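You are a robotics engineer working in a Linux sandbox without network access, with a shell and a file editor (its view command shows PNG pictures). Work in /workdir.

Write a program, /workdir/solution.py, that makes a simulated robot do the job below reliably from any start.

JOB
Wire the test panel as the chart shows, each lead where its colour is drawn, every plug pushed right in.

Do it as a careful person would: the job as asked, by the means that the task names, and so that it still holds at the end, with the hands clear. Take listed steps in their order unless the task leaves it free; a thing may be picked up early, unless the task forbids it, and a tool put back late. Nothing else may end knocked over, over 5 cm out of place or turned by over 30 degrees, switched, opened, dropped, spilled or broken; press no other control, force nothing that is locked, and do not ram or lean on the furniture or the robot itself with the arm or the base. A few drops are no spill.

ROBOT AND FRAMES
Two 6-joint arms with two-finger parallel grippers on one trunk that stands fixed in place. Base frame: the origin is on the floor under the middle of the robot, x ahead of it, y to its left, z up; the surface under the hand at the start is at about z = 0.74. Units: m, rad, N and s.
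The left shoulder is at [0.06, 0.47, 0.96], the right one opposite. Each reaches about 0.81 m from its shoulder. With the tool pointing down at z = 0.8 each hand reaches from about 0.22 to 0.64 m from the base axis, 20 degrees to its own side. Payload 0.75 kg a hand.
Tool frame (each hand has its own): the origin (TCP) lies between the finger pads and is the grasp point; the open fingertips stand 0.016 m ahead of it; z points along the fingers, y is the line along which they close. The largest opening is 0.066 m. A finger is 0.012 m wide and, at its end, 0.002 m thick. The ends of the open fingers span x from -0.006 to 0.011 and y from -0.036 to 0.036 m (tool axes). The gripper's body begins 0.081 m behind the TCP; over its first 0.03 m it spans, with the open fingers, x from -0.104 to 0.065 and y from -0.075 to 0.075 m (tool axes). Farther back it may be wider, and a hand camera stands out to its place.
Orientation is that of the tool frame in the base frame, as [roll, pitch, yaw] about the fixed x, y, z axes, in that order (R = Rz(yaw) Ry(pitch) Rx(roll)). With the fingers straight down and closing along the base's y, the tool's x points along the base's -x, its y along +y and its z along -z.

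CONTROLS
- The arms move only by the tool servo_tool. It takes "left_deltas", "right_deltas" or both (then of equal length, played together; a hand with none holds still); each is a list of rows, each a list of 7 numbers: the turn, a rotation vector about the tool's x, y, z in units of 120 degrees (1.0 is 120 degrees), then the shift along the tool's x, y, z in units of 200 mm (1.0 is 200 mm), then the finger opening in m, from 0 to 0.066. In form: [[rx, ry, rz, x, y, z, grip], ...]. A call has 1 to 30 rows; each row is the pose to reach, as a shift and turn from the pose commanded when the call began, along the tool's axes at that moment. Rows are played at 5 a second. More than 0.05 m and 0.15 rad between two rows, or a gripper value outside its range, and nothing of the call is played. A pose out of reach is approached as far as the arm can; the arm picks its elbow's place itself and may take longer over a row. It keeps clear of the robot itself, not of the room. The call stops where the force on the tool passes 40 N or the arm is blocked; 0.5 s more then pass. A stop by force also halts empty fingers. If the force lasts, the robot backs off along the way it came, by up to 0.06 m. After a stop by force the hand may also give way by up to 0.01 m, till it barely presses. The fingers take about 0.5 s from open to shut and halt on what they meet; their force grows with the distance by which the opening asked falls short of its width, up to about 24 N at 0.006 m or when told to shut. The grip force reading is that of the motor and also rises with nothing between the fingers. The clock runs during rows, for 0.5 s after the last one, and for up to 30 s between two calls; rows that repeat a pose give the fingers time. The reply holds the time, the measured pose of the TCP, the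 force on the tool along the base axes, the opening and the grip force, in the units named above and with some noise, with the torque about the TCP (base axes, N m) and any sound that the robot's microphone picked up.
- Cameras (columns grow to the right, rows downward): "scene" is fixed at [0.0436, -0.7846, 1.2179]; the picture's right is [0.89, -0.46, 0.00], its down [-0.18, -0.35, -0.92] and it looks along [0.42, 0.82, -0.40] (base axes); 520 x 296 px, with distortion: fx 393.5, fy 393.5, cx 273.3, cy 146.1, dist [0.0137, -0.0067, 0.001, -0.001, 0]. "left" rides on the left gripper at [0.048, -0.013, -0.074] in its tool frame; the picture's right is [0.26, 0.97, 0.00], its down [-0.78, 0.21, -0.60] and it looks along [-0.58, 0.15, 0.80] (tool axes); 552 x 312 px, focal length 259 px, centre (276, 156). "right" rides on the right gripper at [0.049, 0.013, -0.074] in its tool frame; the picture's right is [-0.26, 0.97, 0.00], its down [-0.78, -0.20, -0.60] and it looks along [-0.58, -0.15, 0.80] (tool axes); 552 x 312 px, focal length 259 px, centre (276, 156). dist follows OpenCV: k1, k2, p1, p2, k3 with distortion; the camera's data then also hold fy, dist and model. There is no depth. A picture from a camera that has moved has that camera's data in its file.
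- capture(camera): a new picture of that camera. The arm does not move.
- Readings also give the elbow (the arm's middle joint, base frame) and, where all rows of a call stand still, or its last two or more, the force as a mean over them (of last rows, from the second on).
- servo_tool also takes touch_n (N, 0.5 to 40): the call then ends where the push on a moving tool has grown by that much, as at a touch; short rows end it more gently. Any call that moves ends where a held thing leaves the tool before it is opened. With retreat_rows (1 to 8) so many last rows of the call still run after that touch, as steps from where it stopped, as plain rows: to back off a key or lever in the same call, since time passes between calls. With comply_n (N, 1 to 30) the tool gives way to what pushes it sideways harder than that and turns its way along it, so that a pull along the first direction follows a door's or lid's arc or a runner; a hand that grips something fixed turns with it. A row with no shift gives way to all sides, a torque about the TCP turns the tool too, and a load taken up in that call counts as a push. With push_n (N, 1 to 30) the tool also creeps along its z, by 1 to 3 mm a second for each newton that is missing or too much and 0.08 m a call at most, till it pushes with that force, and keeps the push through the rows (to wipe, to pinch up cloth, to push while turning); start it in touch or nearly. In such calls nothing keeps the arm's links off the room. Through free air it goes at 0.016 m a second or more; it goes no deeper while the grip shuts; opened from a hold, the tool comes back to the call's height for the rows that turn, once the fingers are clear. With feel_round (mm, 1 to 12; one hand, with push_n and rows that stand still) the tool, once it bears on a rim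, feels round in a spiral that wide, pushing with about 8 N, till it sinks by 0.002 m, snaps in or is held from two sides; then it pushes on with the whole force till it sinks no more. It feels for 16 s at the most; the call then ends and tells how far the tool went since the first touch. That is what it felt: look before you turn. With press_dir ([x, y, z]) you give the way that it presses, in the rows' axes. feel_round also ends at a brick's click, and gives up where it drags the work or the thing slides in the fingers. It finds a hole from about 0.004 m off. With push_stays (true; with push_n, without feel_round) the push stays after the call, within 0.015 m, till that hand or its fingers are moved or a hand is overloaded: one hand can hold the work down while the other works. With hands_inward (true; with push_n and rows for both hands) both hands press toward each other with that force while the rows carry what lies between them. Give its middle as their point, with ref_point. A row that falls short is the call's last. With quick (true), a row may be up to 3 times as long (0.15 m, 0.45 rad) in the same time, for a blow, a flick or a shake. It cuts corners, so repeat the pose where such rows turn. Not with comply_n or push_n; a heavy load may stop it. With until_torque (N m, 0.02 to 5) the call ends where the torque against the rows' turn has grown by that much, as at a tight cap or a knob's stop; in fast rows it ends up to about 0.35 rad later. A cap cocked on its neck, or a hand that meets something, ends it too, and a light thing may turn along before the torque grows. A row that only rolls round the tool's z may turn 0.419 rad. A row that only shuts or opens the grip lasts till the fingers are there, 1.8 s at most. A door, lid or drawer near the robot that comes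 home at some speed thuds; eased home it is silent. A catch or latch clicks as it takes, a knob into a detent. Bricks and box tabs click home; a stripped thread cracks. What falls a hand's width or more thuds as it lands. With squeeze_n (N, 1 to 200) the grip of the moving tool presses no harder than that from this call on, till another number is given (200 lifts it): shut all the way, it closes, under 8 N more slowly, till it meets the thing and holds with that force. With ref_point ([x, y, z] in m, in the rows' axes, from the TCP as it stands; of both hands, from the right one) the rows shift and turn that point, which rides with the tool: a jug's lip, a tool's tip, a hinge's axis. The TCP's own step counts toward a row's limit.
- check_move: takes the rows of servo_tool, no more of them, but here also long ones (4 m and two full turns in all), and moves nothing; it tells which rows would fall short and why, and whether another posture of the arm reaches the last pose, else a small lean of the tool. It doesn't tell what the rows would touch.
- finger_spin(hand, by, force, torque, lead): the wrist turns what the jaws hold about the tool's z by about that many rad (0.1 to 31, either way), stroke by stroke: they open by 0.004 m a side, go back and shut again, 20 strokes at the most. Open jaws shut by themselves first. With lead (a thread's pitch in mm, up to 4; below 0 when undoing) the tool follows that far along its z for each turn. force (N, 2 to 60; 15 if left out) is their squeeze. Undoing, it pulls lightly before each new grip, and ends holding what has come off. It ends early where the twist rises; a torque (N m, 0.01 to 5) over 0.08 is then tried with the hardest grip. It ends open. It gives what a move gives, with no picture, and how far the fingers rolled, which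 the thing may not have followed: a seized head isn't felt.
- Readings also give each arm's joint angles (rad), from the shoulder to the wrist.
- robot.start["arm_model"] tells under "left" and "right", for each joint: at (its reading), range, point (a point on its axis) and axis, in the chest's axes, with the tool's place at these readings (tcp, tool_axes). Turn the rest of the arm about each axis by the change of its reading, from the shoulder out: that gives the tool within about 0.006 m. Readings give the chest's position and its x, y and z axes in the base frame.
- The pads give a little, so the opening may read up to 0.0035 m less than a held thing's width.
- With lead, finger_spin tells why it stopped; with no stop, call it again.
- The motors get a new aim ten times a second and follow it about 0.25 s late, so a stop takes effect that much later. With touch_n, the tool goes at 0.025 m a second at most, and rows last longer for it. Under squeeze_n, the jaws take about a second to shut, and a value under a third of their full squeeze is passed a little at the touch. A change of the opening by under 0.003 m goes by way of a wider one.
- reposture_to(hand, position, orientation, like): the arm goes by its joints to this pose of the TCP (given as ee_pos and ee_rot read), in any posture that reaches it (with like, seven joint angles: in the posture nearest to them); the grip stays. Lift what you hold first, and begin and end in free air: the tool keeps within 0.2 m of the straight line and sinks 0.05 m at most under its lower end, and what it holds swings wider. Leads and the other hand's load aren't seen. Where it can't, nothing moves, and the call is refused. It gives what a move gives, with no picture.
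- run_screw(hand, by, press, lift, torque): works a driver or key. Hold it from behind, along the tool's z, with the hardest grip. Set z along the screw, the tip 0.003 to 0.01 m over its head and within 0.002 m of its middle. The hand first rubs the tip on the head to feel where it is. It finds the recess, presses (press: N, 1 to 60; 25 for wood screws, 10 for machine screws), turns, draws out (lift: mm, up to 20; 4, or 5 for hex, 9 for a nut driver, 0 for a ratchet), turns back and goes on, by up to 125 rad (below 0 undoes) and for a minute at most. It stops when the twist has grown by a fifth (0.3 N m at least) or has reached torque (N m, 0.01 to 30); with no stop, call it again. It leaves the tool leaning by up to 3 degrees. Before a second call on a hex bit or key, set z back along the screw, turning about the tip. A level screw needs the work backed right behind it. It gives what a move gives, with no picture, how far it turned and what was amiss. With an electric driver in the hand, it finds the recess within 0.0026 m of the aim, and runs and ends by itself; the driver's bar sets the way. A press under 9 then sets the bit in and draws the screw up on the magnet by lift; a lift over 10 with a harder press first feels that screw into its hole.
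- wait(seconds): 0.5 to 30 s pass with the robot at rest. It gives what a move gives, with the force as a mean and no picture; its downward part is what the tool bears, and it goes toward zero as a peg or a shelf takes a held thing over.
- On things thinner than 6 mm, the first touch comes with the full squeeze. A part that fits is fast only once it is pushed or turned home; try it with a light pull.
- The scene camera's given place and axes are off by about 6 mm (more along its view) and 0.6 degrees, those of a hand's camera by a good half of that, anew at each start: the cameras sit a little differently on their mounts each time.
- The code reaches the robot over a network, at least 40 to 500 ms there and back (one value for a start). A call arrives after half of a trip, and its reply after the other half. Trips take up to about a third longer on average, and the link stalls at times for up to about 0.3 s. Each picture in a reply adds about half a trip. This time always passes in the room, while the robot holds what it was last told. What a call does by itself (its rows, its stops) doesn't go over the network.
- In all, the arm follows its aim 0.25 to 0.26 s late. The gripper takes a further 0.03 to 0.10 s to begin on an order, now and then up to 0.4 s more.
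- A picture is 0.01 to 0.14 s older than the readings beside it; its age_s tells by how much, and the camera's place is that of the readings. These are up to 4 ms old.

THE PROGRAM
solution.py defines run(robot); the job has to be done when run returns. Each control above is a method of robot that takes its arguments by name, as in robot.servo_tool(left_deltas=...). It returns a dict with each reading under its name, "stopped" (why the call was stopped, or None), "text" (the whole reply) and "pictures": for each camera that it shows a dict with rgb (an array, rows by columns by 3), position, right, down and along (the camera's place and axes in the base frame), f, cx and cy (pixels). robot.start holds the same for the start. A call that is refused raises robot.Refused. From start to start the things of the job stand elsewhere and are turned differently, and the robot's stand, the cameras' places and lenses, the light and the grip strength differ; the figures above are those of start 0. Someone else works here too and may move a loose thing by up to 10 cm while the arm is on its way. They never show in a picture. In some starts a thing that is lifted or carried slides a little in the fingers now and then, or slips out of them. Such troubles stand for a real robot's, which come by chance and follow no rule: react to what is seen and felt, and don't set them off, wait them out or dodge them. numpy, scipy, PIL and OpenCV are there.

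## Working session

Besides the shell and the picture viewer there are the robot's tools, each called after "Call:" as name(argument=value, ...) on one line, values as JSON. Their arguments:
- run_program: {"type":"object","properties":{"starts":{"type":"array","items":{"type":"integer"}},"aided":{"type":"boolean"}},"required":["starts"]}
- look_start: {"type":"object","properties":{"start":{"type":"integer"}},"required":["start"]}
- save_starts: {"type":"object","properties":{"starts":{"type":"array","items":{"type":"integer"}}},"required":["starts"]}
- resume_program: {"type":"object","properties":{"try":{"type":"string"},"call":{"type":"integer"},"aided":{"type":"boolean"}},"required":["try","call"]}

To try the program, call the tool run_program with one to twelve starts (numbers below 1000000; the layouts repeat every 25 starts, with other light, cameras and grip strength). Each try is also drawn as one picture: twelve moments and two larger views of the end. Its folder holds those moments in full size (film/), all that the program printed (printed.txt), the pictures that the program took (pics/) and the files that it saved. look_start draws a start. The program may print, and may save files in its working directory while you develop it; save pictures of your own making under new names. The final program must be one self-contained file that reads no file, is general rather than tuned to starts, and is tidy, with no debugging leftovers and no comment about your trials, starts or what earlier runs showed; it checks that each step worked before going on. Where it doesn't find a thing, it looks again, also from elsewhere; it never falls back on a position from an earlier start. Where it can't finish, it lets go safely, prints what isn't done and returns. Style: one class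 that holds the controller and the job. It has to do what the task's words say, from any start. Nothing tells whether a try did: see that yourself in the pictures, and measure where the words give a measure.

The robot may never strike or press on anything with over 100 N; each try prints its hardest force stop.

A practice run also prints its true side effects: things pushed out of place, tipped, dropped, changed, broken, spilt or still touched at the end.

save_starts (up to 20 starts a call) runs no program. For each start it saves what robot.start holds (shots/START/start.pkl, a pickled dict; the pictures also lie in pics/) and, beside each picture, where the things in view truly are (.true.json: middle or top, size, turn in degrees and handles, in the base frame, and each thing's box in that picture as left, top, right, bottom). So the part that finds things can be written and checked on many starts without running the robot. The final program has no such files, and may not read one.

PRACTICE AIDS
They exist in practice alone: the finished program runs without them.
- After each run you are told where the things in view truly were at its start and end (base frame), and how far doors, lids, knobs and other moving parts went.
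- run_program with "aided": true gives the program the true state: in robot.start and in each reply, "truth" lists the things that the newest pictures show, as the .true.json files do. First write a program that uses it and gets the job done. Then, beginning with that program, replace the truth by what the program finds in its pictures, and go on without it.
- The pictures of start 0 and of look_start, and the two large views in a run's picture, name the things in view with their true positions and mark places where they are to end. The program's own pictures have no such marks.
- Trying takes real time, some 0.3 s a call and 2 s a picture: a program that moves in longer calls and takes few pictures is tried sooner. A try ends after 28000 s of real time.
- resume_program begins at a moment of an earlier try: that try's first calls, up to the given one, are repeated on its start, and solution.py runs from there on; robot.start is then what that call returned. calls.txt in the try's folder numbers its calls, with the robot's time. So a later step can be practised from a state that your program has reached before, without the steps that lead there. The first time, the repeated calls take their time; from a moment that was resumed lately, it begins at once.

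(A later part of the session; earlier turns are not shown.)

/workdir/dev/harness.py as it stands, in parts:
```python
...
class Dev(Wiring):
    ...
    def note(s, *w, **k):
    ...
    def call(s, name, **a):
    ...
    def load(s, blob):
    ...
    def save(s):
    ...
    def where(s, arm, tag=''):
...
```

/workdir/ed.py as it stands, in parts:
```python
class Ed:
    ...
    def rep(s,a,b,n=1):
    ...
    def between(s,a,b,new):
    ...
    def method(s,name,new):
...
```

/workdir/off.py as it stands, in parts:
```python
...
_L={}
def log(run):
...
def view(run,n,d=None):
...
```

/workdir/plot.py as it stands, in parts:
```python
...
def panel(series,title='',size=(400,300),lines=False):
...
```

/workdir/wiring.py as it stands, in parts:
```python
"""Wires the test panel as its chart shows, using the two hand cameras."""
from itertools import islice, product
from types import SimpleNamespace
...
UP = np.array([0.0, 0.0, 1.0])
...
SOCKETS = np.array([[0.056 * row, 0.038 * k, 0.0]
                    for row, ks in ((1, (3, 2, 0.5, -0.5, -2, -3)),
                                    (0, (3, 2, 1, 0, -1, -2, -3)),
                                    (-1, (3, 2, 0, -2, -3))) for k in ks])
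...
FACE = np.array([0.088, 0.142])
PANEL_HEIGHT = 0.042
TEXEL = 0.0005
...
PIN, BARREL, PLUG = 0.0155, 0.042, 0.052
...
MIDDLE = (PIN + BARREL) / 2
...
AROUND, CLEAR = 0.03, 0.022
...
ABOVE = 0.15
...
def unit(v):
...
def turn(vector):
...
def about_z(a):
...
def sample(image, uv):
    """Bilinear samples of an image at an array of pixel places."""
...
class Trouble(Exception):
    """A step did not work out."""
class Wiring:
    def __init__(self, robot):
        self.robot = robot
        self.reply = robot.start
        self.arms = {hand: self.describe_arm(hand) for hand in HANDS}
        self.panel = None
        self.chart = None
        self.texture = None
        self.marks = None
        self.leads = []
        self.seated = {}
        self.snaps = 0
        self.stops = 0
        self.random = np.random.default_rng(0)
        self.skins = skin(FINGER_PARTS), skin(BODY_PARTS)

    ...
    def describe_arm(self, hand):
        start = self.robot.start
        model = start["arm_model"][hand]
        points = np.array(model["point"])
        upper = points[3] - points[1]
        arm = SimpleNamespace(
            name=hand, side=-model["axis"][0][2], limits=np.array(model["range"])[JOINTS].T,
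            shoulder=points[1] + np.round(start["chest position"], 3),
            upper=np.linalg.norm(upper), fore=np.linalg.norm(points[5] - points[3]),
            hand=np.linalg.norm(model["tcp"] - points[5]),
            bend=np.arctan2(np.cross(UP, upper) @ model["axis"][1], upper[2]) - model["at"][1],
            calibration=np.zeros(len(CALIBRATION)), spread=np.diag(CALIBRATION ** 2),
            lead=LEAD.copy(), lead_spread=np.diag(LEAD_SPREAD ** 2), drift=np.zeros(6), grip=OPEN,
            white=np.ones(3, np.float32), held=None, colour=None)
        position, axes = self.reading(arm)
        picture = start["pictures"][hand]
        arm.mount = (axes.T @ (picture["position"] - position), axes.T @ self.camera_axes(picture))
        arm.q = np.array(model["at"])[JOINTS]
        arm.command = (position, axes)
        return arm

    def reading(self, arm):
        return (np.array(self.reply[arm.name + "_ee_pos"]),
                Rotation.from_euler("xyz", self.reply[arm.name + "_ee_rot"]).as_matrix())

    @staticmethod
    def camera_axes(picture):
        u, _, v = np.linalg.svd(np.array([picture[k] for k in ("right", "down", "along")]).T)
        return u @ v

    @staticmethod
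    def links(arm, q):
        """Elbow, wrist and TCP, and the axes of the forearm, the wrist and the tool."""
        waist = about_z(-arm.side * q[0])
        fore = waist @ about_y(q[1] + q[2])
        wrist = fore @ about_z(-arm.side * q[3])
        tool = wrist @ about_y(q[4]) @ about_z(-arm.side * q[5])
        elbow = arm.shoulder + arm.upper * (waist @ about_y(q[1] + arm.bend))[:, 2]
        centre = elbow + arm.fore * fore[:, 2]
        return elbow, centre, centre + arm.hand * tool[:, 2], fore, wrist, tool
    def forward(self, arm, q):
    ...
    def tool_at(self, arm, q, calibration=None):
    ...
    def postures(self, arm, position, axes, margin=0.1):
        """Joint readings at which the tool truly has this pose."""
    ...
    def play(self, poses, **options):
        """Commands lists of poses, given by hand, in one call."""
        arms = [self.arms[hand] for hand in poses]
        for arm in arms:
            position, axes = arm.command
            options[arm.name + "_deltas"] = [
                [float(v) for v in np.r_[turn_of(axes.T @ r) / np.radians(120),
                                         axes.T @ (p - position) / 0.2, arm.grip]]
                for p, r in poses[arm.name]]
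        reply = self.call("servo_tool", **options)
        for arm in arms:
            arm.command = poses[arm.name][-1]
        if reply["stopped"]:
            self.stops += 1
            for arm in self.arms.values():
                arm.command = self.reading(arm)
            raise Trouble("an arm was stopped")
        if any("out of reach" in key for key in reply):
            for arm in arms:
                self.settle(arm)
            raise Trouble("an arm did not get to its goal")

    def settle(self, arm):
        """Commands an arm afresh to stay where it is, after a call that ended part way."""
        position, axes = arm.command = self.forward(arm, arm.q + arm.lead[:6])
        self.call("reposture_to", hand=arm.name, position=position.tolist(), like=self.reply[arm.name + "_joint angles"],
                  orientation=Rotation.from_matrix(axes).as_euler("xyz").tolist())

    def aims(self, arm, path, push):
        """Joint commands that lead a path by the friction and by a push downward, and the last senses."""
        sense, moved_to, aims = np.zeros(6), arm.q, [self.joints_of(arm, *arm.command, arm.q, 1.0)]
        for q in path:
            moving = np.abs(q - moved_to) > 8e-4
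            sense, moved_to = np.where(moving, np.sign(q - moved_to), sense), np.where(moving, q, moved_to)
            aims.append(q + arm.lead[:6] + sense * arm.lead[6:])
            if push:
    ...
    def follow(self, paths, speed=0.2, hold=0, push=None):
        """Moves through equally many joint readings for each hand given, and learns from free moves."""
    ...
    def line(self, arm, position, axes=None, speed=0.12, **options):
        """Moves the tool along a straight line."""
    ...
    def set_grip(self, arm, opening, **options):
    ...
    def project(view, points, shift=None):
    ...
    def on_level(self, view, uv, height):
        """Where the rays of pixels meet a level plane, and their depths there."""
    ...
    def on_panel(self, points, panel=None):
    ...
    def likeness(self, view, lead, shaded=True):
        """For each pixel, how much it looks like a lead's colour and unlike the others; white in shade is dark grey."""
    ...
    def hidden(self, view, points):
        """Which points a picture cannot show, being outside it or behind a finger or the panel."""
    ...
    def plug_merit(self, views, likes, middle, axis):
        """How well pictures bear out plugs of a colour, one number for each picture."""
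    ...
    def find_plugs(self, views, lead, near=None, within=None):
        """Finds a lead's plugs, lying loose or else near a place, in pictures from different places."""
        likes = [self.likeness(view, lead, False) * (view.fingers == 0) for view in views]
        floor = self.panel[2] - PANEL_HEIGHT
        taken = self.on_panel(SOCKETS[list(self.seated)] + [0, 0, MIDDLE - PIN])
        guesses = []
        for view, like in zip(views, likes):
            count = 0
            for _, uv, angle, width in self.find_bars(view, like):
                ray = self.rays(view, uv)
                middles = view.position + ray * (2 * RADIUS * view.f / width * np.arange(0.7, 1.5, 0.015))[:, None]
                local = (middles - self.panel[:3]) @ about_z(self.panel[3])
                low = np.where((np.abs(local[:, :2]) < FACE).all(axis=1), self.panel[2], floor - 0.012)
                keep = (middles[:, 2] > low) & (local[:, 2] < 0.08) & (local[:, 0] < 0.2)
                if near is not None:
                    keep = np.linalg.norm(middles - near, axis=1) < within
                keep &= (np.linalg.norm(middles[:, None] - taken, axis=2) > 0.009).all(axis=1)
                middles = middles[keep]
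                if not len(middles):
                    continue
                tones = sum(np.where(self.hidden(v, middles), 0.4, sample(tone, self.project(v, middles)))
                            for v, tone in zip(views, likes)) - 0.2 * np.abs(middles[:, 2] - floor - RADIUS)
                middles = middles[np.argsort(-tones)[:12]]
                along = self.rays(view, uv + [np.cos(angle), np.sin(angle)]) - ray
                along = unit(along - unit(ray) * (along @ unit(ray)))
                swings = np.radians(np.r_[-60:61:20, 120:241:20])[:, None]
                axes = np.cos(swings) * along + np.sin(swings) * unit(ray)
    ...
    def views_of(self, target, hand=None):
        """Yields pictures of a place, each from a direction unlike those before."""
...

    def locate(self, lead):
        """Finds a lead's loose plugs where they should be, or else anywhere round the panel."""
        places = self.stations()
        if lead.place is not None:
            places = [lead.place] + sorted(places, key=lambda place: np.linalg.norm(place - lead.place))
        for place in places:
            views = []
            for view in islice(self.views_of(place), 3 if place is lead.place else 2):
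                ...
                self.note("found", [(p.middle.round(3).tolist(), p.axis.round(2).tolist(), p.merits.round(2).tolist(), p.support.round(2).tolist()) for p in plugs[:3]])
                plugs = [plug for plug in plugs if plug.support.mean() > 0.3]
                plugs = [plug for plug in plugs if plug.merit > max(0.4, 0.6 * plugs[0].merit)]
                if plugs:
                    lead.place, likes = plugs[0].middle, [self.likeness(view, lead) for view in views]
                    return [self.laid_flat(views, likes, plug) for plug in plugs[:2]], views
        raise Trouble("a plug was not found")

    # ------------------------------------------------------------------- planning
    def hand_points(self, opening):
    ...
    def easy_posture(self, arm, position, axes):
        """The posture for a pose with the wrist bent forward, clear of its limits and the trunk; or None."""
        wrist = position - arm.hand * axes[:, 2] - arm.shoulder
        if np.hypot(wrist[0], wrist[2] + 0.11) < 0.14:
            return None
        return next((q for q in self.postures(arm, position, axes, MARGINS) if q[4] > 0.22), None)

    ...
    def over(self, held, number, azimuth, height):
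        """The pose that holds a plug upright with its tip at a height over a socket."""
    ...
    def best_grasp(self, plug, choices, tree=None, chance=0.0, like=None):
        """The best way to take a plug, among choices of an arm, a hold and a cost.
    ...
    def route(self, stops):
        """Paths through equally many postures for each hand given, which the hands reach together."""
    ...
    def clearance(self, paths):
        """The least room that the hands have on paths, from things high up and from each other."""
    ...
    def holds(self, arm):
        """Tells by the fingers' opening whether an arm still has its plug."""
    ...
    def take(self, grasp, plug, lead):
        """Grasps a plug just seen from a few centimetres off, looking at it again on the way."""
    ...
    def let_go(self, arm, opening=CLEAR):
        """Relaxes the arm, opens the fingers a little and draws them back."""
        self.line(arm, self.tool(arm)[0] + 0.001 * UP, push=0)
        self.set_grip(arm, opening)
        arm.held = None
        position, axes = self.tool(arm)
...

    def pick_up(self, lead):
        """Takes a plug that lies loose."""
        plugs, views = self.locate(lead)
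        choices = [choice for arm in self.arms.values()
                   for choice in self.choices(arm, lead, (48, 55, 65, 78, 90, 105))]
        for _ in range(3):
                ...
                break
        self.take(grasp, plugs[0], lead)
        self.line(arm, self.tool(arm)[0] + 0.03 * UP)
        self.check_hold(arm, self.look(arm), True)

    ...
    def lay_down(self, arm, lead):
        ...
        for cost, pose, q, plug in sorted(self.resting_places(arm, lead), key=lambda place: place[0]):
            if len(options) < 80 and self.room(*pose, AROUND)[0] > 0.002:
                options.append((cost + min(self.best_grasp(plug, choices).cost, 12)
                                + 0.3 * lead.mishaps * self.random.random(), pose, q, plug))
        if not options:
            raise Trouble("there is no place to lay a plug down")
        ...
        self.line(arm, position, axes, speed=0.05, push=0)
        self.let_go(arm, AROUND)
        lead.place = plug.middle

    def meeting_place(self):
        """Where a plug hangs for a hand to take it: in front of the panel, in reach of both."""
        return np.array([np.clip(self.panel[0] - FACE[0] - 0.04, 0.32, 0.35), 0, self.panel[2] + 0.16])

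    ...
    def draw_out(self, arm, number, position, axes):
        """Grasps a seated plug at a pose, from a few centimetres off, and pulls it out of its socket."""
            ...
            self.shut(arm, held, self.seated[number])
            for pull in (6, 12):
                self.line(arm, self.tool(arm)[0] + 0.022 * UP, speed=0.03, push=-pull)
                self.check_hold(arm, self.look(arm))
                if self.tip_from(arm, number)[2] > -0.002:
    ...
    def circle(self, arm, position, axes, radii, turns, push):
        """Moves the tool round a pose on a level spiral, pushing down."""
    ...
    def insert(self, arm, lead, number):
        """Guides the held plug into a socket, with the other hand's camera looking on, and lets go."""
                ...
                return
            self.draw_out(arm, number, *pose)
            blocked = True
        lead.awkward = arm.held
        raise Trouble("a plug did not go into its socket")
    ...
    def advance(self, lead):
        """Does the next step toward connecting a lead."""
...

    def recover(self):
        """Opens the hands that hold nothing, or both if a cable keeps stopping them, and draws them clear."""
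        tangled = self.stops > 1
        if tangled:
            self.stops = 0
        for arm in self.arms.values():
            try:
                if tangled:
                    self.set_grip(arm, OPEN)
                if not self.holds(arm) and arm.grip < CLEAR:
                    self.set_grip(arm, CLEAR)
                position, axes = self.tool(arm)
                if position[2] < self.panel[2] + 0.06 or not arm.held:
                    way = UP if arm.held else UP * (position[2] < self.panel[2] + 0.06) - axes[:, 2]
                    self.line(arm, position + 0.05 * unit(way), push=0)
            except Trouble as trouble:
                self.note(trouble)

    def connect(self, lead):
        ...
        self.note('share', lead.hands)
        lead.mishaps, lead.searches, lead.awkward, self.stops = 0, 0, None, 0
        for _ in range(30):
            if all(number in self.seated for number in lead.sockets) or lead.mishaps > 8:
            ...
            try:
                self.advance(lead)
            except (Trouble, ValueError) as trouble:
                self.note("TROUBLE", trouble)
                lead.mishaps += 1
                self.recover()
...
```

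View /workdir/v/a.png

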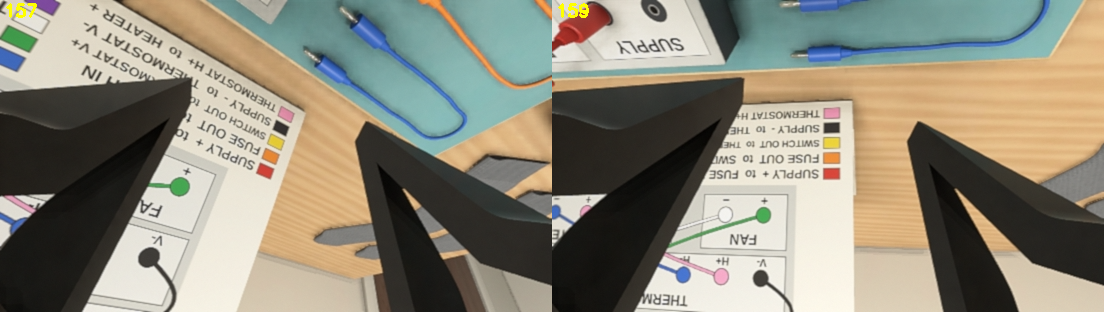

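```bash
cd /workdir; ls shots | head -30 | tr '\n' ' '; python - <<'E'
import json,glob
for s in (0,14,8):
    for f in glob.glob(f'shots/{s}/**/*scene*.true.json',recursive=True)[:1]:
        d=json.load(open(f)); 
        for t in (d if isinstance(d,list) else d.get('things',d)):
            if 'plug' not in str(t)[:60] or s==0 and 'black' in str(t)[:60]: print(s,str(t)[:230])
E
```

```text
0 1 10 11 12 13 14 15 16 17 18 19 2 20 21 22 23 24 25 26 27 3 4 5 50 51 6 7 8 9 0 {'name': 'red test lead', 'centre': [0.37, -0.336, 0.754], 'corners': [[0.35, -0.264, 0.757], [0.353, -0.389, 0.753], [0.385, -0.392, 0.753], [0.39, -0.264, 0.757]], 'top_z': 0.757, 'box': [293, 241, 352, 294]}
0 {'name': 'orange test lead', 'centre': [0.45, 0.276, 0.754], 'corners': [[0.434, 0.334, 0.753], [0.43, 0.204, 0.757], [0.47, 0.204, 0.757], [0.464, 0.331, 0.753]], 'top_z': 0.757, 'box': [219, 134, 247, 149]}
0 {'name': 'yellow test lead', 'centre': [0.292, -0.066, 0.754], 'corners': [[0.272, 0.006, 0.757], [0.28, -0.125, 0.753], [0.309, -0.124, 0.753], [0.312, 0.006, 0.757]], 'top_z': 0.757, 'box': [205, 188, 244, 223]}
0 {'name': 'black test lead', 'centre': [0.53, -0.336, 0.754], 'corners': [[0.51, -0.264, 0.757], [0.517, -0.396, 0.753], [0.547, -0.394, 0.753], [0.55, -0.264, 0.757]], 'top_z': 0.757, 'box': [360, 218, 424, 263]}
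0 {'name': 'black test plug', 'centre': [0.51, -0.24, 0.757], 'size': [0.012, 0.012, 0.052], 'yaw': -106.0, 'tilt': 90, 'foot_top_z': [0.751, 0.763], 'box': [345, 211, 362, 225]}
0 {'name': 'black test plug', 'centre': [0.55, -0.24, 0.757], 'size': [0.012, 0.012, 0.052], 'yaw': -57.0, 'tilt': 90, 'foot_top_z': [0.751, 0.763], 'box': [360, 206, 377, 220]}
0 {'name': 'pink test lead', 'centre': [0.29, 0.276, 0.754], 'corners': [[0.276, 0.337, 0.753], [0.27, 0.204, 0.757], [0.31, 0.204, 0.757], [0.303, 0.337, 0.753]], 'top_z': 0.757, 'box': [169, 143, 195, 161]}
0 {'name': 'blue test lead', 'centre': [0.53, 0.276, 0.754], 'corners': [[0.516, 0.337, 0.753], [0.51, 0.204, 0.757], [0.55, 0.204, 0.757], [0.543, 0.337, 0.753]], 'top_z': 0.757, 'box': [243, 129, 271, 144]}
14 {'name': 'red test lead', 'centre': [0.42, -0.235, 0.754], 'corners': [[0.4, -0.164, 0.757], [0.403, -0.288, 0.753], [0.435, -0.292, 0.753], [0.44, -0.164, 0.757]], 'top_z': 0.757, 'box': [288, 100, 308, 119]}
14 {'name': 'orange test lead', 'centre': [0.499, 0.376, 0.754], 'corners': [[0.483, 0.434, 0.753], [0.48, 0.304, 0.757], [0.52, 0.304, 0.757], [0.514, 0.431, 0.753]], 'top_z': 0.757, 'box': [182, 216, 223, 272]}
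14 {'name': 'yellow test lead', 'centre': [0.342, 0.034, 0.754], 'corners': [[0.322, 0.106, 0.757], [0.33, -0.024, 0.753], [0.359, -0.024, 0.753], [0.362, 0.106, 0.757]], 'top_z': 0.757, 'box': [293, 146, 317, 175]}
14 {'name': 'black test lead', 'centre': [0.58, -0.236, 0.754], 'corners': [[0.56, -0.164, 0.757], [0.567, -0.296, 0.753], [0.597, -0.294, 0.753], [0.6, -0.164, 0.757]], 'top_z': 0.757, 'box': [242, 94, 263, 112]}
14 {'name': 'pink test lead', 'centre': [0.34, 0.376, 0.754], 'corners': [[0.326, 0.437, 0.753], [0.32, 0.304, 0.757], [0.36, 0.304, 0.757], [0.353, 0.437, 0.753]], 'top_z': 0.757, 'box': [258, 232, 294, 293]}
14 {'name': 'blue test lead', 'centre': [0.58, 0.376, 0.754], 'corners': [[0.566, 0.438, 0.753], [0.56, 0.304, 0.757], [0.6, 0.304, 0.757], [0.593, 0.437, 0.753]], 'top_z': 0.757, 'box': [144, 210, 190, 264]}
8 {'name': 'red test lead', 'centre': [0.42, -0.386, 0.754], 'corners': [[0.4, -0.314, 0.757], [0.403, -0.439, 0.753], [0.435, -0.442, 0.753], [0.44, -0.314, 0.757]], 'top_z': 0.757, 'box': [316, 229, 369, 295]}
8 {'name': 'orange test lead', 'centre': [0.5, 0.226, 0.754], 'corners': [[0.484, 0.284, 0.753], [0.48, 0.154, 0.757], [0.52, 0.154, 0.757], [0.514, 0.281, 0.753]], 'top_z': 0.757, 'box': [248, 69, 277, 95]}
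8 {'name': 'yellow test lead', 'centre': [0.342, -0.116, 0.754], 'corners': [[0.322, -0.044, 0.757], [0.33, -0.175, 0.753], [0.359, -0.174, 0.753], [0.362, -0.044, 0.757]], 'top_z': 0.757, 'box': [232, 152, 270, 198]}
8 {'name': 'black test lead', 'centre': [0.58, -0.386, 0.754], 'corners': [[0.56, -0.314, 0.757], [0.567, -0.446, 0.753], [0.597, -0.444, 0.753], [0.6, -0.314, 0.757]], 'top_z': 0.757, 'box': [386, 204, 444, 265]}
8 {'name': 'pink test lead', 'centre': [0.34, 0.226, 0.754], 'corners': [[0.326, 0.287, 0.753], [0.32, 0.154, 0.757], [0.36, 0.154, 0.757], [0.353, 0.287, 0.753]], 'top_z': 0.757, 'box': [195, 80, 222, 107]}
8 {'name': 'blue test lead', 'centre': [0.58, 0.226, 0.754], 'corners': [[0.566, 0.287, 0.753], [0.56, 0.154, 0.757], [0.6, 0.154, 0.757], [0.593, 0.287, 0.753]], 'top_z': 0.757, 'box': [280, 78, 302, 88]}
```

```bash
cd /workdir; grep -h "refused" -B3 runs/041_start23/notes.txt | cut -c1-420; grep -n "find_plugs(" wiring.py; grep -c "out of reach" runs/041_start*/notes.txt; grep -h "out of reach" runs/041_start*/notes.txt | cut -c1-300
```

```text
 879  1551  2463 flat -6.644 0.2726 0.7796 [0.6437] 0.7893 [0.3745]
 879  1551  2463 plug [0.2889 0.1345 0.7559] [-0.4282 -0.9037 0] [0.3745] 0.7893 [-0.2226 0.0308 0.0376] miss [-16.5 -1 15.8]
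 880  1553  2466 REPLY right hand out of reach, approached as far as the arm can: row 3 (row 3: the arm would meet the robot's body; short by 0.004 m and 0.0 rad)
 881  1553  2466 TROUBLE the robot refused a step: it found no way there; nothing moved
--
1044  1803  2910 flat -8.165 0.5878 0.4541 [0.3917] 0.4059 [0.4343]
1044  1803  2911 pick (8, 17) right 1.615 55 [0.4833 -0.3088 -0.8192]
1047  1817  2916 REPLY right hand out of reach, approached as far as the arm can: row 17 (row 17: the arm would meet the robot's body; short by 0.022 m and 0.0 rad)
1048  1817  2916 TROUBLE the robot refused a step: it found no way there; nothing moved
1044:    def find_plugs(self, views, lead, near=None, within=None):
1204:                plugs = self.find_plugs(views, lead) if views else []
1220:                plugs = self.find_plugs(views, lead)
runs/041_start1/notes.txt:0
runs/041_start10/notes.txt:0
runs/041_start14/notes.txt:0
runs/041_start16/notes.txt:0
runs/041_start17/notes.txt:0
runs/041_start19/notes.txt:0
runs/041_start23/notes.txt:2
runs/041_start3/notes.txt:0
runs/041_start4/notes.txt:0
runs/041_start5/notes.txt:0
runs/041_start7/notes.txt:0
runs/041_start9/notes.txt:0
 880  1553  2466 REPLY right hand out of reach, approached as far as the arm can: row 3 (row 3: the arm would meet the robot's body; short by 0.004 m and 0.0 rad)
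1047  1817  2916 REPLY right hand out of reach, approached as far as the arm can: row 17 (row 17: the arm would meet the robot's body; short by 0.022 m and 0.0 rad)
```

```bash
cd /workdir; python - <<'E'
from off import *
np.set_printoptions(precision=3,suppress=True,linewidth=200)
d,G=load('041_start23'); L=log('041_start23'); arm=d.arms['right']
print(arm.shoulder,arm.upper,arm.fore,arm.hand)
for n in (880,1047):
    r=L['log'][n-1][2]; q=np.array(r['right_joint angles'])[G['JOINTS']]
    e,w,t,fore,wr,tool=d.links(arm,q); print(n,q,'elbow',e,'wrist',w,'tcp',t,'z',tool[:,2],'x',tool[:,0],'rel',np.hypot(w[0]-arm.shoulder[0],w[2]-arm.shoulder[2]+0.11))
    P=t+d.hand_points(0.03)@tool.T; print('  hand min x',P[P[:,0].argmin()])
E
grep -h "robot's body" runs/0[0-3]*/notes.txt runs/040*/notes.txt runs/0[0-3]*/printed.txt 2>/dev/null | cut -c1-200 | head; grep -l "robot's body" runs/*/notes.txt
```

```text
[ 0.06 -0.47  0.96] 0.30587517061703456 0.29998124941402593 0.19972415978043315
880 [ 1.29   0.96   1.11  -0.403  0.581 -2.766] elbow [ 0.1376 -0.201   1.0833] wrist [0.2106 0.052  0.9397] tcp [0.2791 0.1346 0.7712] z [ 0.3432  0.4133 -0.8434] x [0.2694 0.817  0.5099] rel 0.17523891562009924
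  hand min x [0.1685 0.0312 0.9364]
1047 [ 1.241  0.644  1.602 -0.675  1.145 -0.976] elbow [ 0.1338 -0.2545  1.1642] wrist [ 0.2096 -0.033   0.9767] tcp [ 0.3092 -0.0928  0.8143] z [ 0.4989 -0.2997 -0.8132] x [ 0.6878 -0.4339  0.5819] rel 0.19601277107422652
  hand min x [ 0.1609 -0.0319  0.8545]
 610  1268  1535 REPLY left hand out of reach, approached as far as the arm can: row 1 (row 1: the arm would meet the robot's body; short by 0.007 m and 0.0 rad)
 617  1275  1549 REPLY left hand out of reach, approached as far as the arm can: row 1 (row 1: the arm would meet the robot's body; short by 0.004 m and 0.0 rad)
 624  1283  1562 REPLY left hand out of reach, approached as far as the arm can: row 2 (row 2: the arm would meet the robot's body; short by 0.009 m and 0.0 rad)
 638  1297  1588 REPLY left hand out of reach, approached as far as the arm can: row 3 (row 3: the arm would meet the robot's body; short by 0.007 m and 0.017 rad)
 117   260   291 REPLY right hand out of reach, approached as far as the arm can: row 1 (row 1: the arm would meet the robot's body; short by 0.004 m and 0.0 rad)
 179   374   423 REPLY right hand out of reach, approached as far as the arm can: row 1 (row 1: the arm would meet the robot's body; short by 0.015 m and 0.017 rad) | stops so far: 2, the hardest at 5
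 242   473   552 REPLY right hand out of reach, approached as far as the arm can: row 1 (row 1: the arm would meet the robot's body; short by 0.008 m and 0.0 rad) | stops so far: 3, the hardest at 52 
 354   649   753 REPLY left hand out of reach, approached as far as the arm can: row 17 (row 17: the arm would meet the robot's body; short by 0.023 m and 0.0 rad) | stops so far: 3, the hardest at 52
 356   650   755 REPLY left hand out of reach, approached as far as the arm can: row 1 (row 1: the arm would meet the robot's body; short by 0.012 m and 0.017 rad) | stops so far: 3, the hardest at 52
 431   760   900 REPLY right hand out of reach, approached as far as the arm can: row 10 (row 10: the arm would meet the robot's body; short by 0.019 m and 0.0 rad) | stops so far: 3, the hardest at 5
runs/039_start0/notes.txt
runs/041_start23/notes.txt
```

```bash
cd /workdir; python - <<'E'
from off import *
import off,glob
np.set_printoptions(precision=3,suppress=True,linewidth=200)
d,G=load('041_start23'); ok=[]
for f in ['runs/039_start0']+sorted(glob.glob('runs/04[01]_start*')):
    off._L.clear(); L=log(f[5:])
    for i,(nm,a,r) in enumerate(L['log']):
        if nm=='capture' or isinstance(r,tuple): continue
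        for h,arm in d.arms.items():
            q=np.array(r[h+'_joint angles'])[G['JOINTS']]; e,w,t,fore,wr,tool=d.links(arm,q)
            P=t+d.hand_points(r[h+'_width'])@tool.T; k=P[:,0].argmin()
            if "robot's body" in r['text'] and h+' hand out of' in r['text']: print('HIT',f[5:],i+1,h,'minx',P[k],'part',d.hand_points(0.03)[k],'wrist',w,'elbow',e)
            elif P[k,0]<0.18 and abs(P[k,1])<0.2: ok.append((P[k,0],f[5:],i+1,h,P[k],w))
ok.sort(key=lambda o:o[0]); print(len(ok))
for o in ok[:40:2]: print(o[1:])
E
```

```text
HIT 039_start0 610 left minx [0.1359 0.0124 0.8911] part [-0.03 -0.03 -0.22] wrist [0.1595 0.0426 0.8638] elbow [0.1205 0.2101 1.1095]
HIT 039_start0 617 left minx [0.1352 0.0768 0.885 ] part [-0.03 -0.03 -0.22] wrist [0.1655 0.1001 0.8577] elbow [0.13   0.2244 1.1284]
HIT 039_start0 624 left minx [0.1412 0.0941 0.8851] part [-0.03 -0.03 -0.22] wrist [0.1732 0.1151 0.8578] elbow [0.1367 0.2294 1.1327]
HIT 039_start0 638 left minx [0.1367 0.0822 0.8277] part [ 0.03 -0.03 -0.22] wrist [0.1686 0.0992 0.8578] elbow [0.1319 0.2246 1.1278]
HIT 041_start23 880 right minx [0.1685 0.0312 0.9364] part [-0.03 -0.03 -0.22] wrist [0.2106 0.052  0.9397] elbow [ 0.1376 -0.201   1.0833]
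HIT 041_start23 1047 right minx [ 0.1609 -0.0319  0.8545] part [-0.105  0.026 -0.125] wrist [ 0.2096 -0.033   0.9767] elbow [ 0.1338 -0.2545  1.1642]
1300
('040_start0', 357, 'left', array([ 0.0138, -0.0384,  1.1218]), array([ 0.0522, -0.0134,  1.1326]))
('040_start0', 71, 'left', array([ 0.0192, -0.0299,  1.122 ]), array([ 0.0562, -0.058 ,  1.1295]))
('040_start0', 73, 'left', array([0.0202, 0.0581, 1.1202]), array([0.0647, 0.0684, 1.1313]))
('040_start0', 721, 'left', array([ 0.0203, -0.0299,  1.1218]), array([ 0.0573, -0.058 ,  1.1295]))
('040_start0', 580, 'left', array([0.0217, 0.0617, 1.1213]), array([0.0663, 0.0716, 1.1324]))
('040_start2', 67, 'right', array([0.0259, 0.03  , 1.1229]), array([0.0646, 0.0545, 1.1334]))
('040_start2', 770, 'right', array([ 0.026 , -0.0556,  1.1265]), array([ 0.0703, -0.0699,  1.1329]))
('041_start1', 70, 'right', array([0.027 , 0.0283, 1.1255]), array([0.0646, 0.0551, 1.1344]))
('041_start23', 341, 'left', array([ 0.0275, -0.0327,  1.1208]), array([ 0.0673, -0.0567,  1.1283]))
('041_start7', 585, 'left', array([0.0278, 0.0543, 1.1197]), array([0.0712, 0.0687, 1.1308]))
('041_start7', 287, 'left', array([ 0.0281, -0.0305,  1.1183]), array([ 0.0672, -0.0544,  1.1287]))
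('040_start2', 69, 'right', array([ 0.0283, -0.0561,  1.1279]), array([ 0.0727, -0.0704,  1.1341]))
('040_start2', 210, 'right', array([0.0286, 0.0316, 1.1233]), array([0.0673, 0.0562, 1.1339]))
('041_start23', 67, 'left', array([ 0.0288, -0.0302,  1.1216]), array([ 0.0683, -0.0545,  1.1293]))
('041_start1', 364, 'right', array([ 0.0291, -0.0575,  1.1328]), array([ 0.0739, -0.0699,  1.14  ]))
('040_start2', 376, 'right', array([ 0.0295, -0.0567,  1.1308]), array([ 0.0739, -0.071 ,  1.1369]))
('041_start1', 430, 'right', array([ 0.03  , -0.0569,  1.1323]), array([ 0.0748, -0.0691,  1.1397]))
('041_start7', 156, 'right', array([0.0304, 0.0286, 1.1219]), array([0.0693, 0.054 , 1.1292]))
('041_start23', 69, 'left', array([0.0313, 0.0574, 1.1203]), array([0.0746, 0.0726, 1.1304]))
('041_start23', 133, 'right', array([0.0315, 0.0309, 1.1241]), array([0.0719, 0.0532, 1.133 ]))
```

```bash
cd /workdir; python - <<'E'
from off import *
import off,glob
np.set_printoptions(precision=3,suppress=True,linewidth=200)
d,G=load('041_start23'); ok=[]
for f in sorted(glob.glob('runs/04[01]_start*')):
    off._L.clear(); L=log(f[5:]); out=[]
    for i,(nm,a,r) in enumerate(L['log']):
        if nm=='capture' or isinstance(r,tuple): continue
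        for h,arm in d.arms.items():
            q=np.array(r[h+'_joint angles'])[G['JOINTS']]; e,w,t,fore,wr,tool=d.links(arm,q)
            m=t+tool@[-0.105,0,-0.125]
            rw=np.hypot(w[0]-0.06,w[2]-0.85); rm=np.hypot(m[0]-0.06,m[2]-0.85)
            if rw<0.19 and arm.side*w[1]<0.02: out.append('%d%s w%.3f y%.2f'%(i+1,h[0],rw,arm.side*w[1]))
            if rm<0.125: out.append('%d%s m%.3f y%.2f'%(i+1,h[0],rm,m[1]))
    print(f[5:],len(out),out[::max(1,len(out)//5)])
E
```

```text
040_start0 2 ['75l w0.187 y-0.10', '77l w0.190 y-0.08']
040_start2 0 []
040_start21 0 []
040_start8 2 ['495l w0.176 y-0.04', '497l w0.186 y-0.04']
041_start1 15 ['537r w0.189 y0.02', '540r w0.189 y0.02', '598r w0.179 y-0.03', '602r w0.168 y-0.03', '605r w0.167 y-0.03']
041_start10 0 []
041_start14 1 ['885r m0.052 y-0.35']
041_start16 0 []
041_start17 0 []
041_start19 0 []
041_start23 6 ['878r w0.182 y-0.05', '880r w0.175 y-0.05', '885r w0.176 y-0.05', '1047r m0.115 y-0.01', '1052r m0.115 y-0.01', '1053r m0.110 y-0.00']
041_start3 0 []
041_start4 0 []
041_start5 0 []
041_start7 3 ['779l w0.175 y-0.10', '781l w0.188 y-0.10', '786l w0.184 y-0.12']
041_start9 28 ['823r w0.188 y-0.02', '830r w0.180 y-0.02', '836r w0.170 y-0.01', '927r w0.170 y0.02', '934r w0.166 y0.02', '940r w0.148 y0.02']
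```

```bash
cd /workdir; cat > /tmp/e42.py <<'E'
import sys; sys.path.insert(0,'/workdir')
from ed import Ed
e=Ed()
e.rep('''        if reply["stopped"]:
            self.stops += 1
            for arm in self.arms.values():
                arm.command = self.reading(arm)
''','''        if reply["stopped"]:
            for arm in self.arms.values():
                arm.command = self.reading(arm)
                arm.stops += self.other(arm).name not in reply["stopped"]
''')
e.rep('''        self.stops = 0
        self.random''','''        self.random''')
e.rep('white=np.ones(3, np.float32), held=None, colour=None)','white=np.ones(3, np.float32), held=None, colour=None, stops=0)')
e.method('settle','''
    def settle(self, arm):
        """Commands an arm afresh to where it is, or a little away from the trunk, after a call that fell short."""
        here, axes = arm.command = self.forward(arm, arm.q + arm.lead[:6])
        for away in (0, 0.015, 0.03):
            position = here + [away, 0, away]
            with suppress(Trouble):
                self.call("reposture_to", hand=arm.name, position=position.tolist(),
                          orientation=Rotation.from_matrix(axes).as_euler("xyz").tolist(),
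                          like=self.reply[arm.name + "_joint angles"])
                arm.command = (position, axes)
                return
''')
e.rep('from itertools import islice, product','from contextlib import suppress\nfrom itertools import islice, product')
e.rep('''        wrist = position - arm.hand * axes[:, 2] - arm.shoulder
        if np.hypot(wrist[0], wrist[2] + 0.11) < 0.14:
            return None
''','''        for part, margin in (([0, 0, -arm.hand], 0.14), ([-0.105, 0, -0.125], 0.125)):
            x, _, z = position + axes @ part - arm.shoulder
            if np.hypot(x, z + 0.11) < margin:
                return None
''')
# search
e.rep('''    def find_plugs(self, views, lead, near=None, within=None):
        """Finds a lead's plugs, lying loose or else near a place, in pictures from different places."""
''','''    def open_ground(self, lead, points):
        """Which places a lead's loose plug may have: not sunk, high up, on the chart or at a seated plug."""
        local = (points - self.panel[:3]) @ about_z(self.panel[3])
        ahead, aside, _ = ((points - self.chart[:3]) @ about_z(self.chart[3])).T
        low = np.where((np.abs(local[:, :2]) < FACE).all(axis=1), -0.003, -PANEL_HEIGHT - 0.014)
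        free = (local[:, 2] > low) & (local[:, 2] < 0.08) & (ahead < np.where(np.abs(aside) < 0.25, 0.165, 0.25))
        for number, other in self.seated.items():
            away = np.linalg.norm(local - SOCKETS[number] - (MIDDLE - PIN) * UP, axis=1)
            free &= away > (0.024 if other is lead else 0.009)
        return free

    def find_plugs(self, views, lead):
        """Finds a lead's loose plugs in pictures from different places."""
''')
e.rep('''        taken = self.on_panel(SOCKETS[list(self.seated)] + [0, 0, MIDDLE - PIN])
''','')
e.between('''                local = (middles - self.panel[:3]) @ about_z(self.panel[3])
                low =''','''                if not len(middles):''','''                middles = middles[self.open_ground(lead, middles)]
''')
e.rep('''            if (np.linalg.norm(plug.middle - taken, axis=1) > 0.009).all() \\
''','''            if self.open_ground(lead, np.array([plug.middle, plug.middle + 0.005 * UP])).any() \\
''')
e.rep('''                plugs = [plug for plug in plugs if plug.support.mean() > 0.3]
''','''                plugs = [plug for plug in plugs if plug.support.mean() > 0.3
                         and self.visits(lead.sightings, plug.middle, 0.015) < 2]
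''')
e.rep('''        raise Trouble("a plug was not found")
''','''        lead.sightings = []
        raise Trouble("a plug was not found")
''')
e.rep('''    def locate(self, lead):
        """Finds a lead's loose plugs where they should be, or else anywhere round the panel."""
''','''    @staticmethod
    def visits(places, place, within):
        return sum(np.linalg.norm(other - place) < within for other in places)

    def locate(self, lead):
        """Finds a lead's loose plugs where they should be, or else anywhere; twice-failed finds are passed over."""
''')
e.rep('''        plugs, views = self.locate(lead)
''','''        plugs, views = self.locate(lead)
        lead.sightings.append(plugs[0].middle)
''')
e.rep('''        self.take(grasp, plugs[0], lead)
''','''        self.take(grasp, plugs[0], lead)
        lead.sightings = []
''')
# lay
e.rep('''            if len(options) < 80 and self.room(*pose, AROUND)[0] > 0.002:
                options.append((cost + min(self.best_grasp(plug, choices).cost, 12)
                                + 0.3 * lead.mishaps * self.random.random(), pose, q, plug))
''','''            if len(options) < 120 and self.room(*pose, AROUND)[0] > 0.002:
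                swung = [SimpleNamespace(middle=plug.middle, axis=about_z(a) @ plug.axis) for a in (0, -0.6, 0.6)]
                retaking = np.minimum([self.best_grasp(each, choices).cost for each in swung], (12, 5, 5))
                options.append((cost + retaking @ (1, 0.4, 0.4) + 3 * self.visits(lead.rests, plug.middle, 0.04)
                                + 0.3 * lead.mishaps * self.random.random(), pose, q, plug))
''')
e.rep('''        self.let_go(arm, AROUND)
        lead.place = plug.middle
''','''        lead.place = plug.middle
        lead.rests.append(plug.middle)
        self.let_go(arm, AROUND)
        self.withdraw(arm)
''')
e.rep('''        self.line(arm, self.tool(arm)[0] + 0.001 * UP, push=0)
        self.set_grip(arm, opening)
''','''        with suppress(Trouble):
            self.line(arm, self.tool(arm)[0] + 0.001 * UP, push=0)
        self.set_grip(arm, opening)
''')
e.rep('''    def pick_up(self, lead):
''','''    def withdraw(self, arm, distance=0.06):
        """Sheds any cable from a hand: draws it back along the fingers, then points these down."""
        position, axes = self.tool(arm)
        lean = np.cross(axes[:, 2], -UP)
        lean *= max(np.arccos(-axes[2, 2]) - 0.17, 0) / (np.linalg.norm(lean) + 1e-9)
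        room = min(self.room(position, axes, arm.grip)[0], 0.004)
        for back, share in ((1, 1), (1, 0.6), (0.5, 1), (0.5, 0.6), (1, 0), (0, 0.6), (0.5, 0)):
            goal = position - back * distance * axes[:, 2]
            straight = self.akin(arm, arm.q, goal, axes)
            paths = self.route({arm.name: [straight, self.akin(arm, straight, goal, turn(share * lean) @ axes)]})
            if self.clearance(paths) > 0.008 and all(
                    self.room(*self.tool_at(arm, q), arm.grip)[0] > room - 0.004 for q in paths[arm.name]):
                self.note("withdraw", arm.name, back, share, self.tool_at(arm, paths[arm.name][-1])[0] - position, self.tool_at(arm, paths[arm.name][-1])[1][:, 2])
                return self.follow(paths)

    def pick_up(self, lead):
''')
e.method('shifted','''
    def akin(self, arm, q, position, axes):
        """A posture like a given one for a pose, drawn toward the shoulder as need be; else the given one."""
        for share in np.arange(0, 0.6, 0.015):
            for other in self.postures(arm, position + share * (arm.shoulder - position) * [1, 1, 0], axes, 0.03):
                if other[4] * q[4] > 0 and np.abs(other - q).max() < 2:
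                    return other
        return q

    def shifted(self, arm, q, height, aside=0.0):
        """A posture like a given one, raised to a height and moved to the arm's own side."""
        position, axes = self.tool_at(arm, q)
        return self.akin(arm, q, np.r_[position[0], position[1] + arm.side * aside, max(position[2], height)], axes)
''')
e.rep('''            for pull in (6, 12):
                self.line(arm, self.tool(arm)[0] + 0.022 * UP, speed=0.03, push=-pull)
''','''            for pull, wiggle in ((6, 0), (9, 0.003), (12, 0.004)):
                goal = position + 0.022 * UP
                if wiggle:
                    self.circle(arm, goal, axes, [wiggle] * 12, 2, -pull)
                self.line(arm, goal, axes, speed=0.03, push=-pull)
''')
e.rep('''                return
            self.draw_out(arm, number, *pose)
''','''                self.snaps = snaps + 1
                return self.withdraw(arm)
            self.draw_out(arm, number, *pose)
''')
e.method('recover','''
    def recover(self):
        """Draws the hands clear; one that a cable keeps stopping lets go of its plug."""
        for arm in self.arms.values():
            with suppress(Trouble):
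                tangled = arm.stops > 2 or self.other(arm).stops > 4
                if (tangled or not self.holds(arm)) and arm.grip != CLEAR:
                    self.set_grip(arm, CLEAR)
                    arm.held = None
                position, axes = self.tool(arm)
                height = position[2] - self.panel[2]
                if height < 0.06 or not arm.held:
                    way = UP if arm.held else 0.4 * UP * (height < 0.06) - axes[:, 2]
                    self.line(arm, position + 0.045 * unit(way), push=0)
                if height < ABOVE and (arm.stops or not arm.held):
                    self.withdraw(arm, 0 if arm.held else 0.06)
''')
e.rep('''        lead.mishaps, lead.searches, lead.awkward, self.stops = 0, 0, None, 0
''','''        lead.mishaps, lead.searches, lead.awkward, lead.sightings, lead.rests = 0, 0, None, [], []
''')
e.rep('''                self.advance(lead)
            except''','''                self.advance(lead)
                for arm in self.arms.values():
                    arm.stops = 0
            except''')
e.method('inspect','''
    def bareness(self, view, number):
        """How well a picture shows the panel's print where a plug in a socket would hide it, up to 1."""
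        socket = self.on_panel(SOCKETS[number])
        aside = unit(np.cross(UP, view.position - socket))
        points = socket + 0.001 * np.array([rise * UP + step * aside for rise in range(22) for step in range(-4, 5)])
        if self.hidden(view, points + 0.0002 * UP).any():
            return 0
        uv = self.project(view, points)
        local = (self.on_level(view, uv, self.panel[2])[0] - self.panel[:3]) @ about_z(self.panel[3])
        drawn = sample(cv2.GaussianBlur(self.texture, (0, 0), 1.5), ((local[:, :2] + FACE) / TEXEL)[:, ::-1])
        return np.corrcoef(drawn, sample(view.smooth, uv).min(axis=1))[0, 1]

    def inspect(self):
        """Looks over the panel, more closely if a plug was heard to pop out, and strikes out those not seated."""
        popped = self.snaps < len(self.seated)
        views = [view for side in (1, -1) for view in
                 islice(self.views_of(self.on_panel(np.array([0, 0.06 * side, 0]))), 2 + 2 * popped) if view.fixed]
        for number, lead in list(self.seated.items()) if views else ():
            merit = self.plug_merit(views, [self.likeness(view, lead) for view in views],
                                    self.on_panel(SOCKETS[[number]]) + (MIDDLE - PIN) * UP, UP[None]).max()
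            bareness = max(self.bareness(view, number) for view in views)
            self.note("inspect", number, merit, bareness, popped)
            if bareness > (0.88 if popped else 0.96) and merit < 0.4:
                del self.seated[number]
        self.snaps = len(self.seated)
''')
e.save()
E
python /tmp/e42.py && grep -n "self.stops\|\.stops" wiring.py dev/harness.py; cat dry.py | head -80
```

```text
wiring.py:303:                arm.stops += self.other(arm).name not in reply["stopped"]
wiring.py:2089:                tangled = arm.stops > 2 or self.other(arm).stops > 4
wiring.py:2098:                if height < ABOVE and (arm.stops or not arm.held):
wiring.py:2114:                    arm.stops = 0
dev/harness.py:50:        s.troubles = 0; s.stops = 0
"""kinematic dry run of the planning"""
from off import *
import time, copy
def dry(shift, verbose=False):
    d,G=load('037_start0',43); S=G['SOCKETS']; UP=G['UP']; NS=SimpleNamespace; MID=G['MIDDLE']
    [setattr(a,'held',None) for a in d.arms.values()]; d.random=np.random.default_rng(0); d.reply=dict(d.reply); d.quiet=not verbose; d.mark=lambda *a:None
    sh=np.r_[shift,0]; d.panel=d.panel+np.r_[sh,0]; d.chart=d.panel
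    homes={(7,16):(0.29,1),(9,15):(0.37,1),(3,4):(0.45,1),(8,17):(0.53,1),(10,13):(0.29,-1),(1,2):(0.37,-1),(11,14):(0.45,-1),(0,6):(0.53,-1),(5,12):(0.292,0)}
    st=NS(rows=0,lead=None,laid=None,step='',ev=[],worst={},cpu={})
    def rears():
        r=[d.placed(a.held,*d.tool(a)).rear for a in d.arms.values() if a.held]
        if st.laid is not None: r.append(st.laid.middle+0.023*st.laid.axis)
        return r+[d.on_panel(S[n])+0.0365*UP for n in st.lead.sockets if n in d.seated] if st.lead else []
    def follow(paths,speed=0.2,hold=0,push=None):
        n=len(next(iter(paths.values()))); st.rows+=n+4
        for k in range(n):
            for h,p in paths.items(): d.arms[h].q=p[k]
            poses=[(*d.tool(a),a.grip if a.grip>0 else 0.011) for a in d.arms.values()]
            m=dict(room=min(d.room(*p)[0] for p in poses), gap=d.gap(d.hand_tree(*poses[0]),*poses[1]))
            r=rears(); m['slack']=0.29-max([np.linalg.norm(a-b) for a in r for b in r]+[0])
            m['q4']=min(a.q[4] for a in d.arms.values()); m['lim']=min(np.minimum(a.q-a.limits[0],a.limits[1]-a.q).min() for a in d.arms.values())
            for key,v in m.items():
                if v<st.worst.get(key,(9,))[0]: st.worst[key]=(v,st.step)
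    d.follow=follow
    def set_grip(arm,o,**k): arm.grip=o; d.reply[arm.name+'_width']=o; st.rows+=6; return o
    d.set_grip=set_grip; d.look=lambda arm:None; d.check_hold=lambda *a:True; d.measure_hold=lambda a:None
    def locate(lead):
        if st.laid is not None:
            list(G['islice'](d.views_of(st.laid.middle),2)); p=st.laid; p.merit=1; p.tip=p.middle-MID*p.axis; return [p],[]
        x,s=homes[lead.sockets]; y={1:0.18,-1:-0.24,0:0.03}[s]; ax=np.array([0,s or -1,0.]); 
        list(G['islice'](d.views_of(np.array([x,y,0.757])+sh),2))
        return [NS(tip=np.array([x+e,y,0.757])+sh-0.026*ax,axis=ax,middle=np.array([x+e,y,0.757])+sh+0.003*ax,merit=1) for e in (-0.02,0.02)],[]
    d.locate=locate
    def find_hanging(views,lead,near):
        h=next(a for a in d.arms.values() if a.held); p=d.placed(h.held,*d.tool(h))
        m=p.middle+np.array([-0.02,-0.03*h.side,-0.243]); st.ev.append('hang%s'%np.round(1000*(m-near)).astype(int))
        return NS(middle=m,tip=m-MID*UP,axis=UP,merit=1,merits=np.ones(1),support=np.ones(1),cable=m+[0.01,0,0.123])
    d.find_hanging=find_hanging; d.sight_again=lambda plug,*a:plug
    def take(g,plug,lead):
        d.line(g.arm,g.position,g.axes); g.arm.held=d.grasped(d.angle_of(g)); g.arm.grip=0; d.reply[g.arm.name+'_width']=0.011; st.laid=None
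        st.ev.append('%s%d(%.1f)'%(g.arm.name[0].upper(),d.angle_of(g.arm.held),g.cost))
    d.take=take
    d.dip=lambda *a:True; d.stand_off=lambda *a:0; d.likeness=lambda *a:None
    def push_home(arm,n,az):
        d.line(arm,*d.over(arm.held,n,az,-0.0155)); st.ev.append('%s>%d@%d(%.1f)'%(arm.name[0].upper(),n,az,d.way_in(arm,arm.held,n)[0])); return True
    d.push_home=push_home
    note=d.note
    def mynote(*w):
        if w and w[0]=='lay': st.next=NS(middle=w[3],axis=w[4]); st.ev.append('lay %s(%.1f) %s %s'%(w[1][0].upper(),w[2],(1000*(w[3]-d.panel[:3])).round().astype(int),w[4][:2].round(1)))
        note(*w)
    d.note=mynote
    for name in ('pick_up','hang','take_hanging','insert','lay_down'):
        def wrap(f,name=name):
            def g(*a,**k):
                old=st.step; st.step=name; t=time.process_time()
                try:
                    r=f(*a,**k)
                    if name=='lay_down': st.laid=st.next
                    return r
                except G['Trouble'] as e:
                    if not old: st.ev.append('!!%s:%s'%(name,e)); 
                    raise
                finally: st.step=old; st.cpu[name]=max(st.cpu.get(name,0),round(time.process_time()-t,1))
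            return g
        setattr(d,name,wrap(getattr(d,name)))
    for l in d.leads: l.place=np.array([homes[l.sockets][0],{1:0.18,-1:-0.24,0:0.03}[homes[l.sockets][1]],0.757])+sh
    d.plan(); t0=time.time()
    for lead in d.leads:
        st.lead=lead; st.ev=[]; st.worst={}; r0=st.rows; st.laid=None
        d.connect(lead)
        w=st.worst; bad=[f'{k} {w[k][0]:.3f} {w[k][1]}' for k,lim in dict(room=-0.002,gap=0.015,slack=0.04,q4=0.15,lim=0.1).items() if w[k][0]<lim]
        print(lead.sockets,' '.join(st.ev[:12]),'%ds'%((st.rows-r0)/5),bad or '')
        for a in d.arms.values(): a.held=None
    print('shift',shift,'sim',st.rows/5,'cpu',round(time.time()-t0),st.cpu)
if __name__=='__main__':
    shifts=[(x,y) for x in (0,0.05) for y in (-0.05,0,0.05,0.1)]
    for i in sys.argv[1:]: dry(shifts[int(i)])
```

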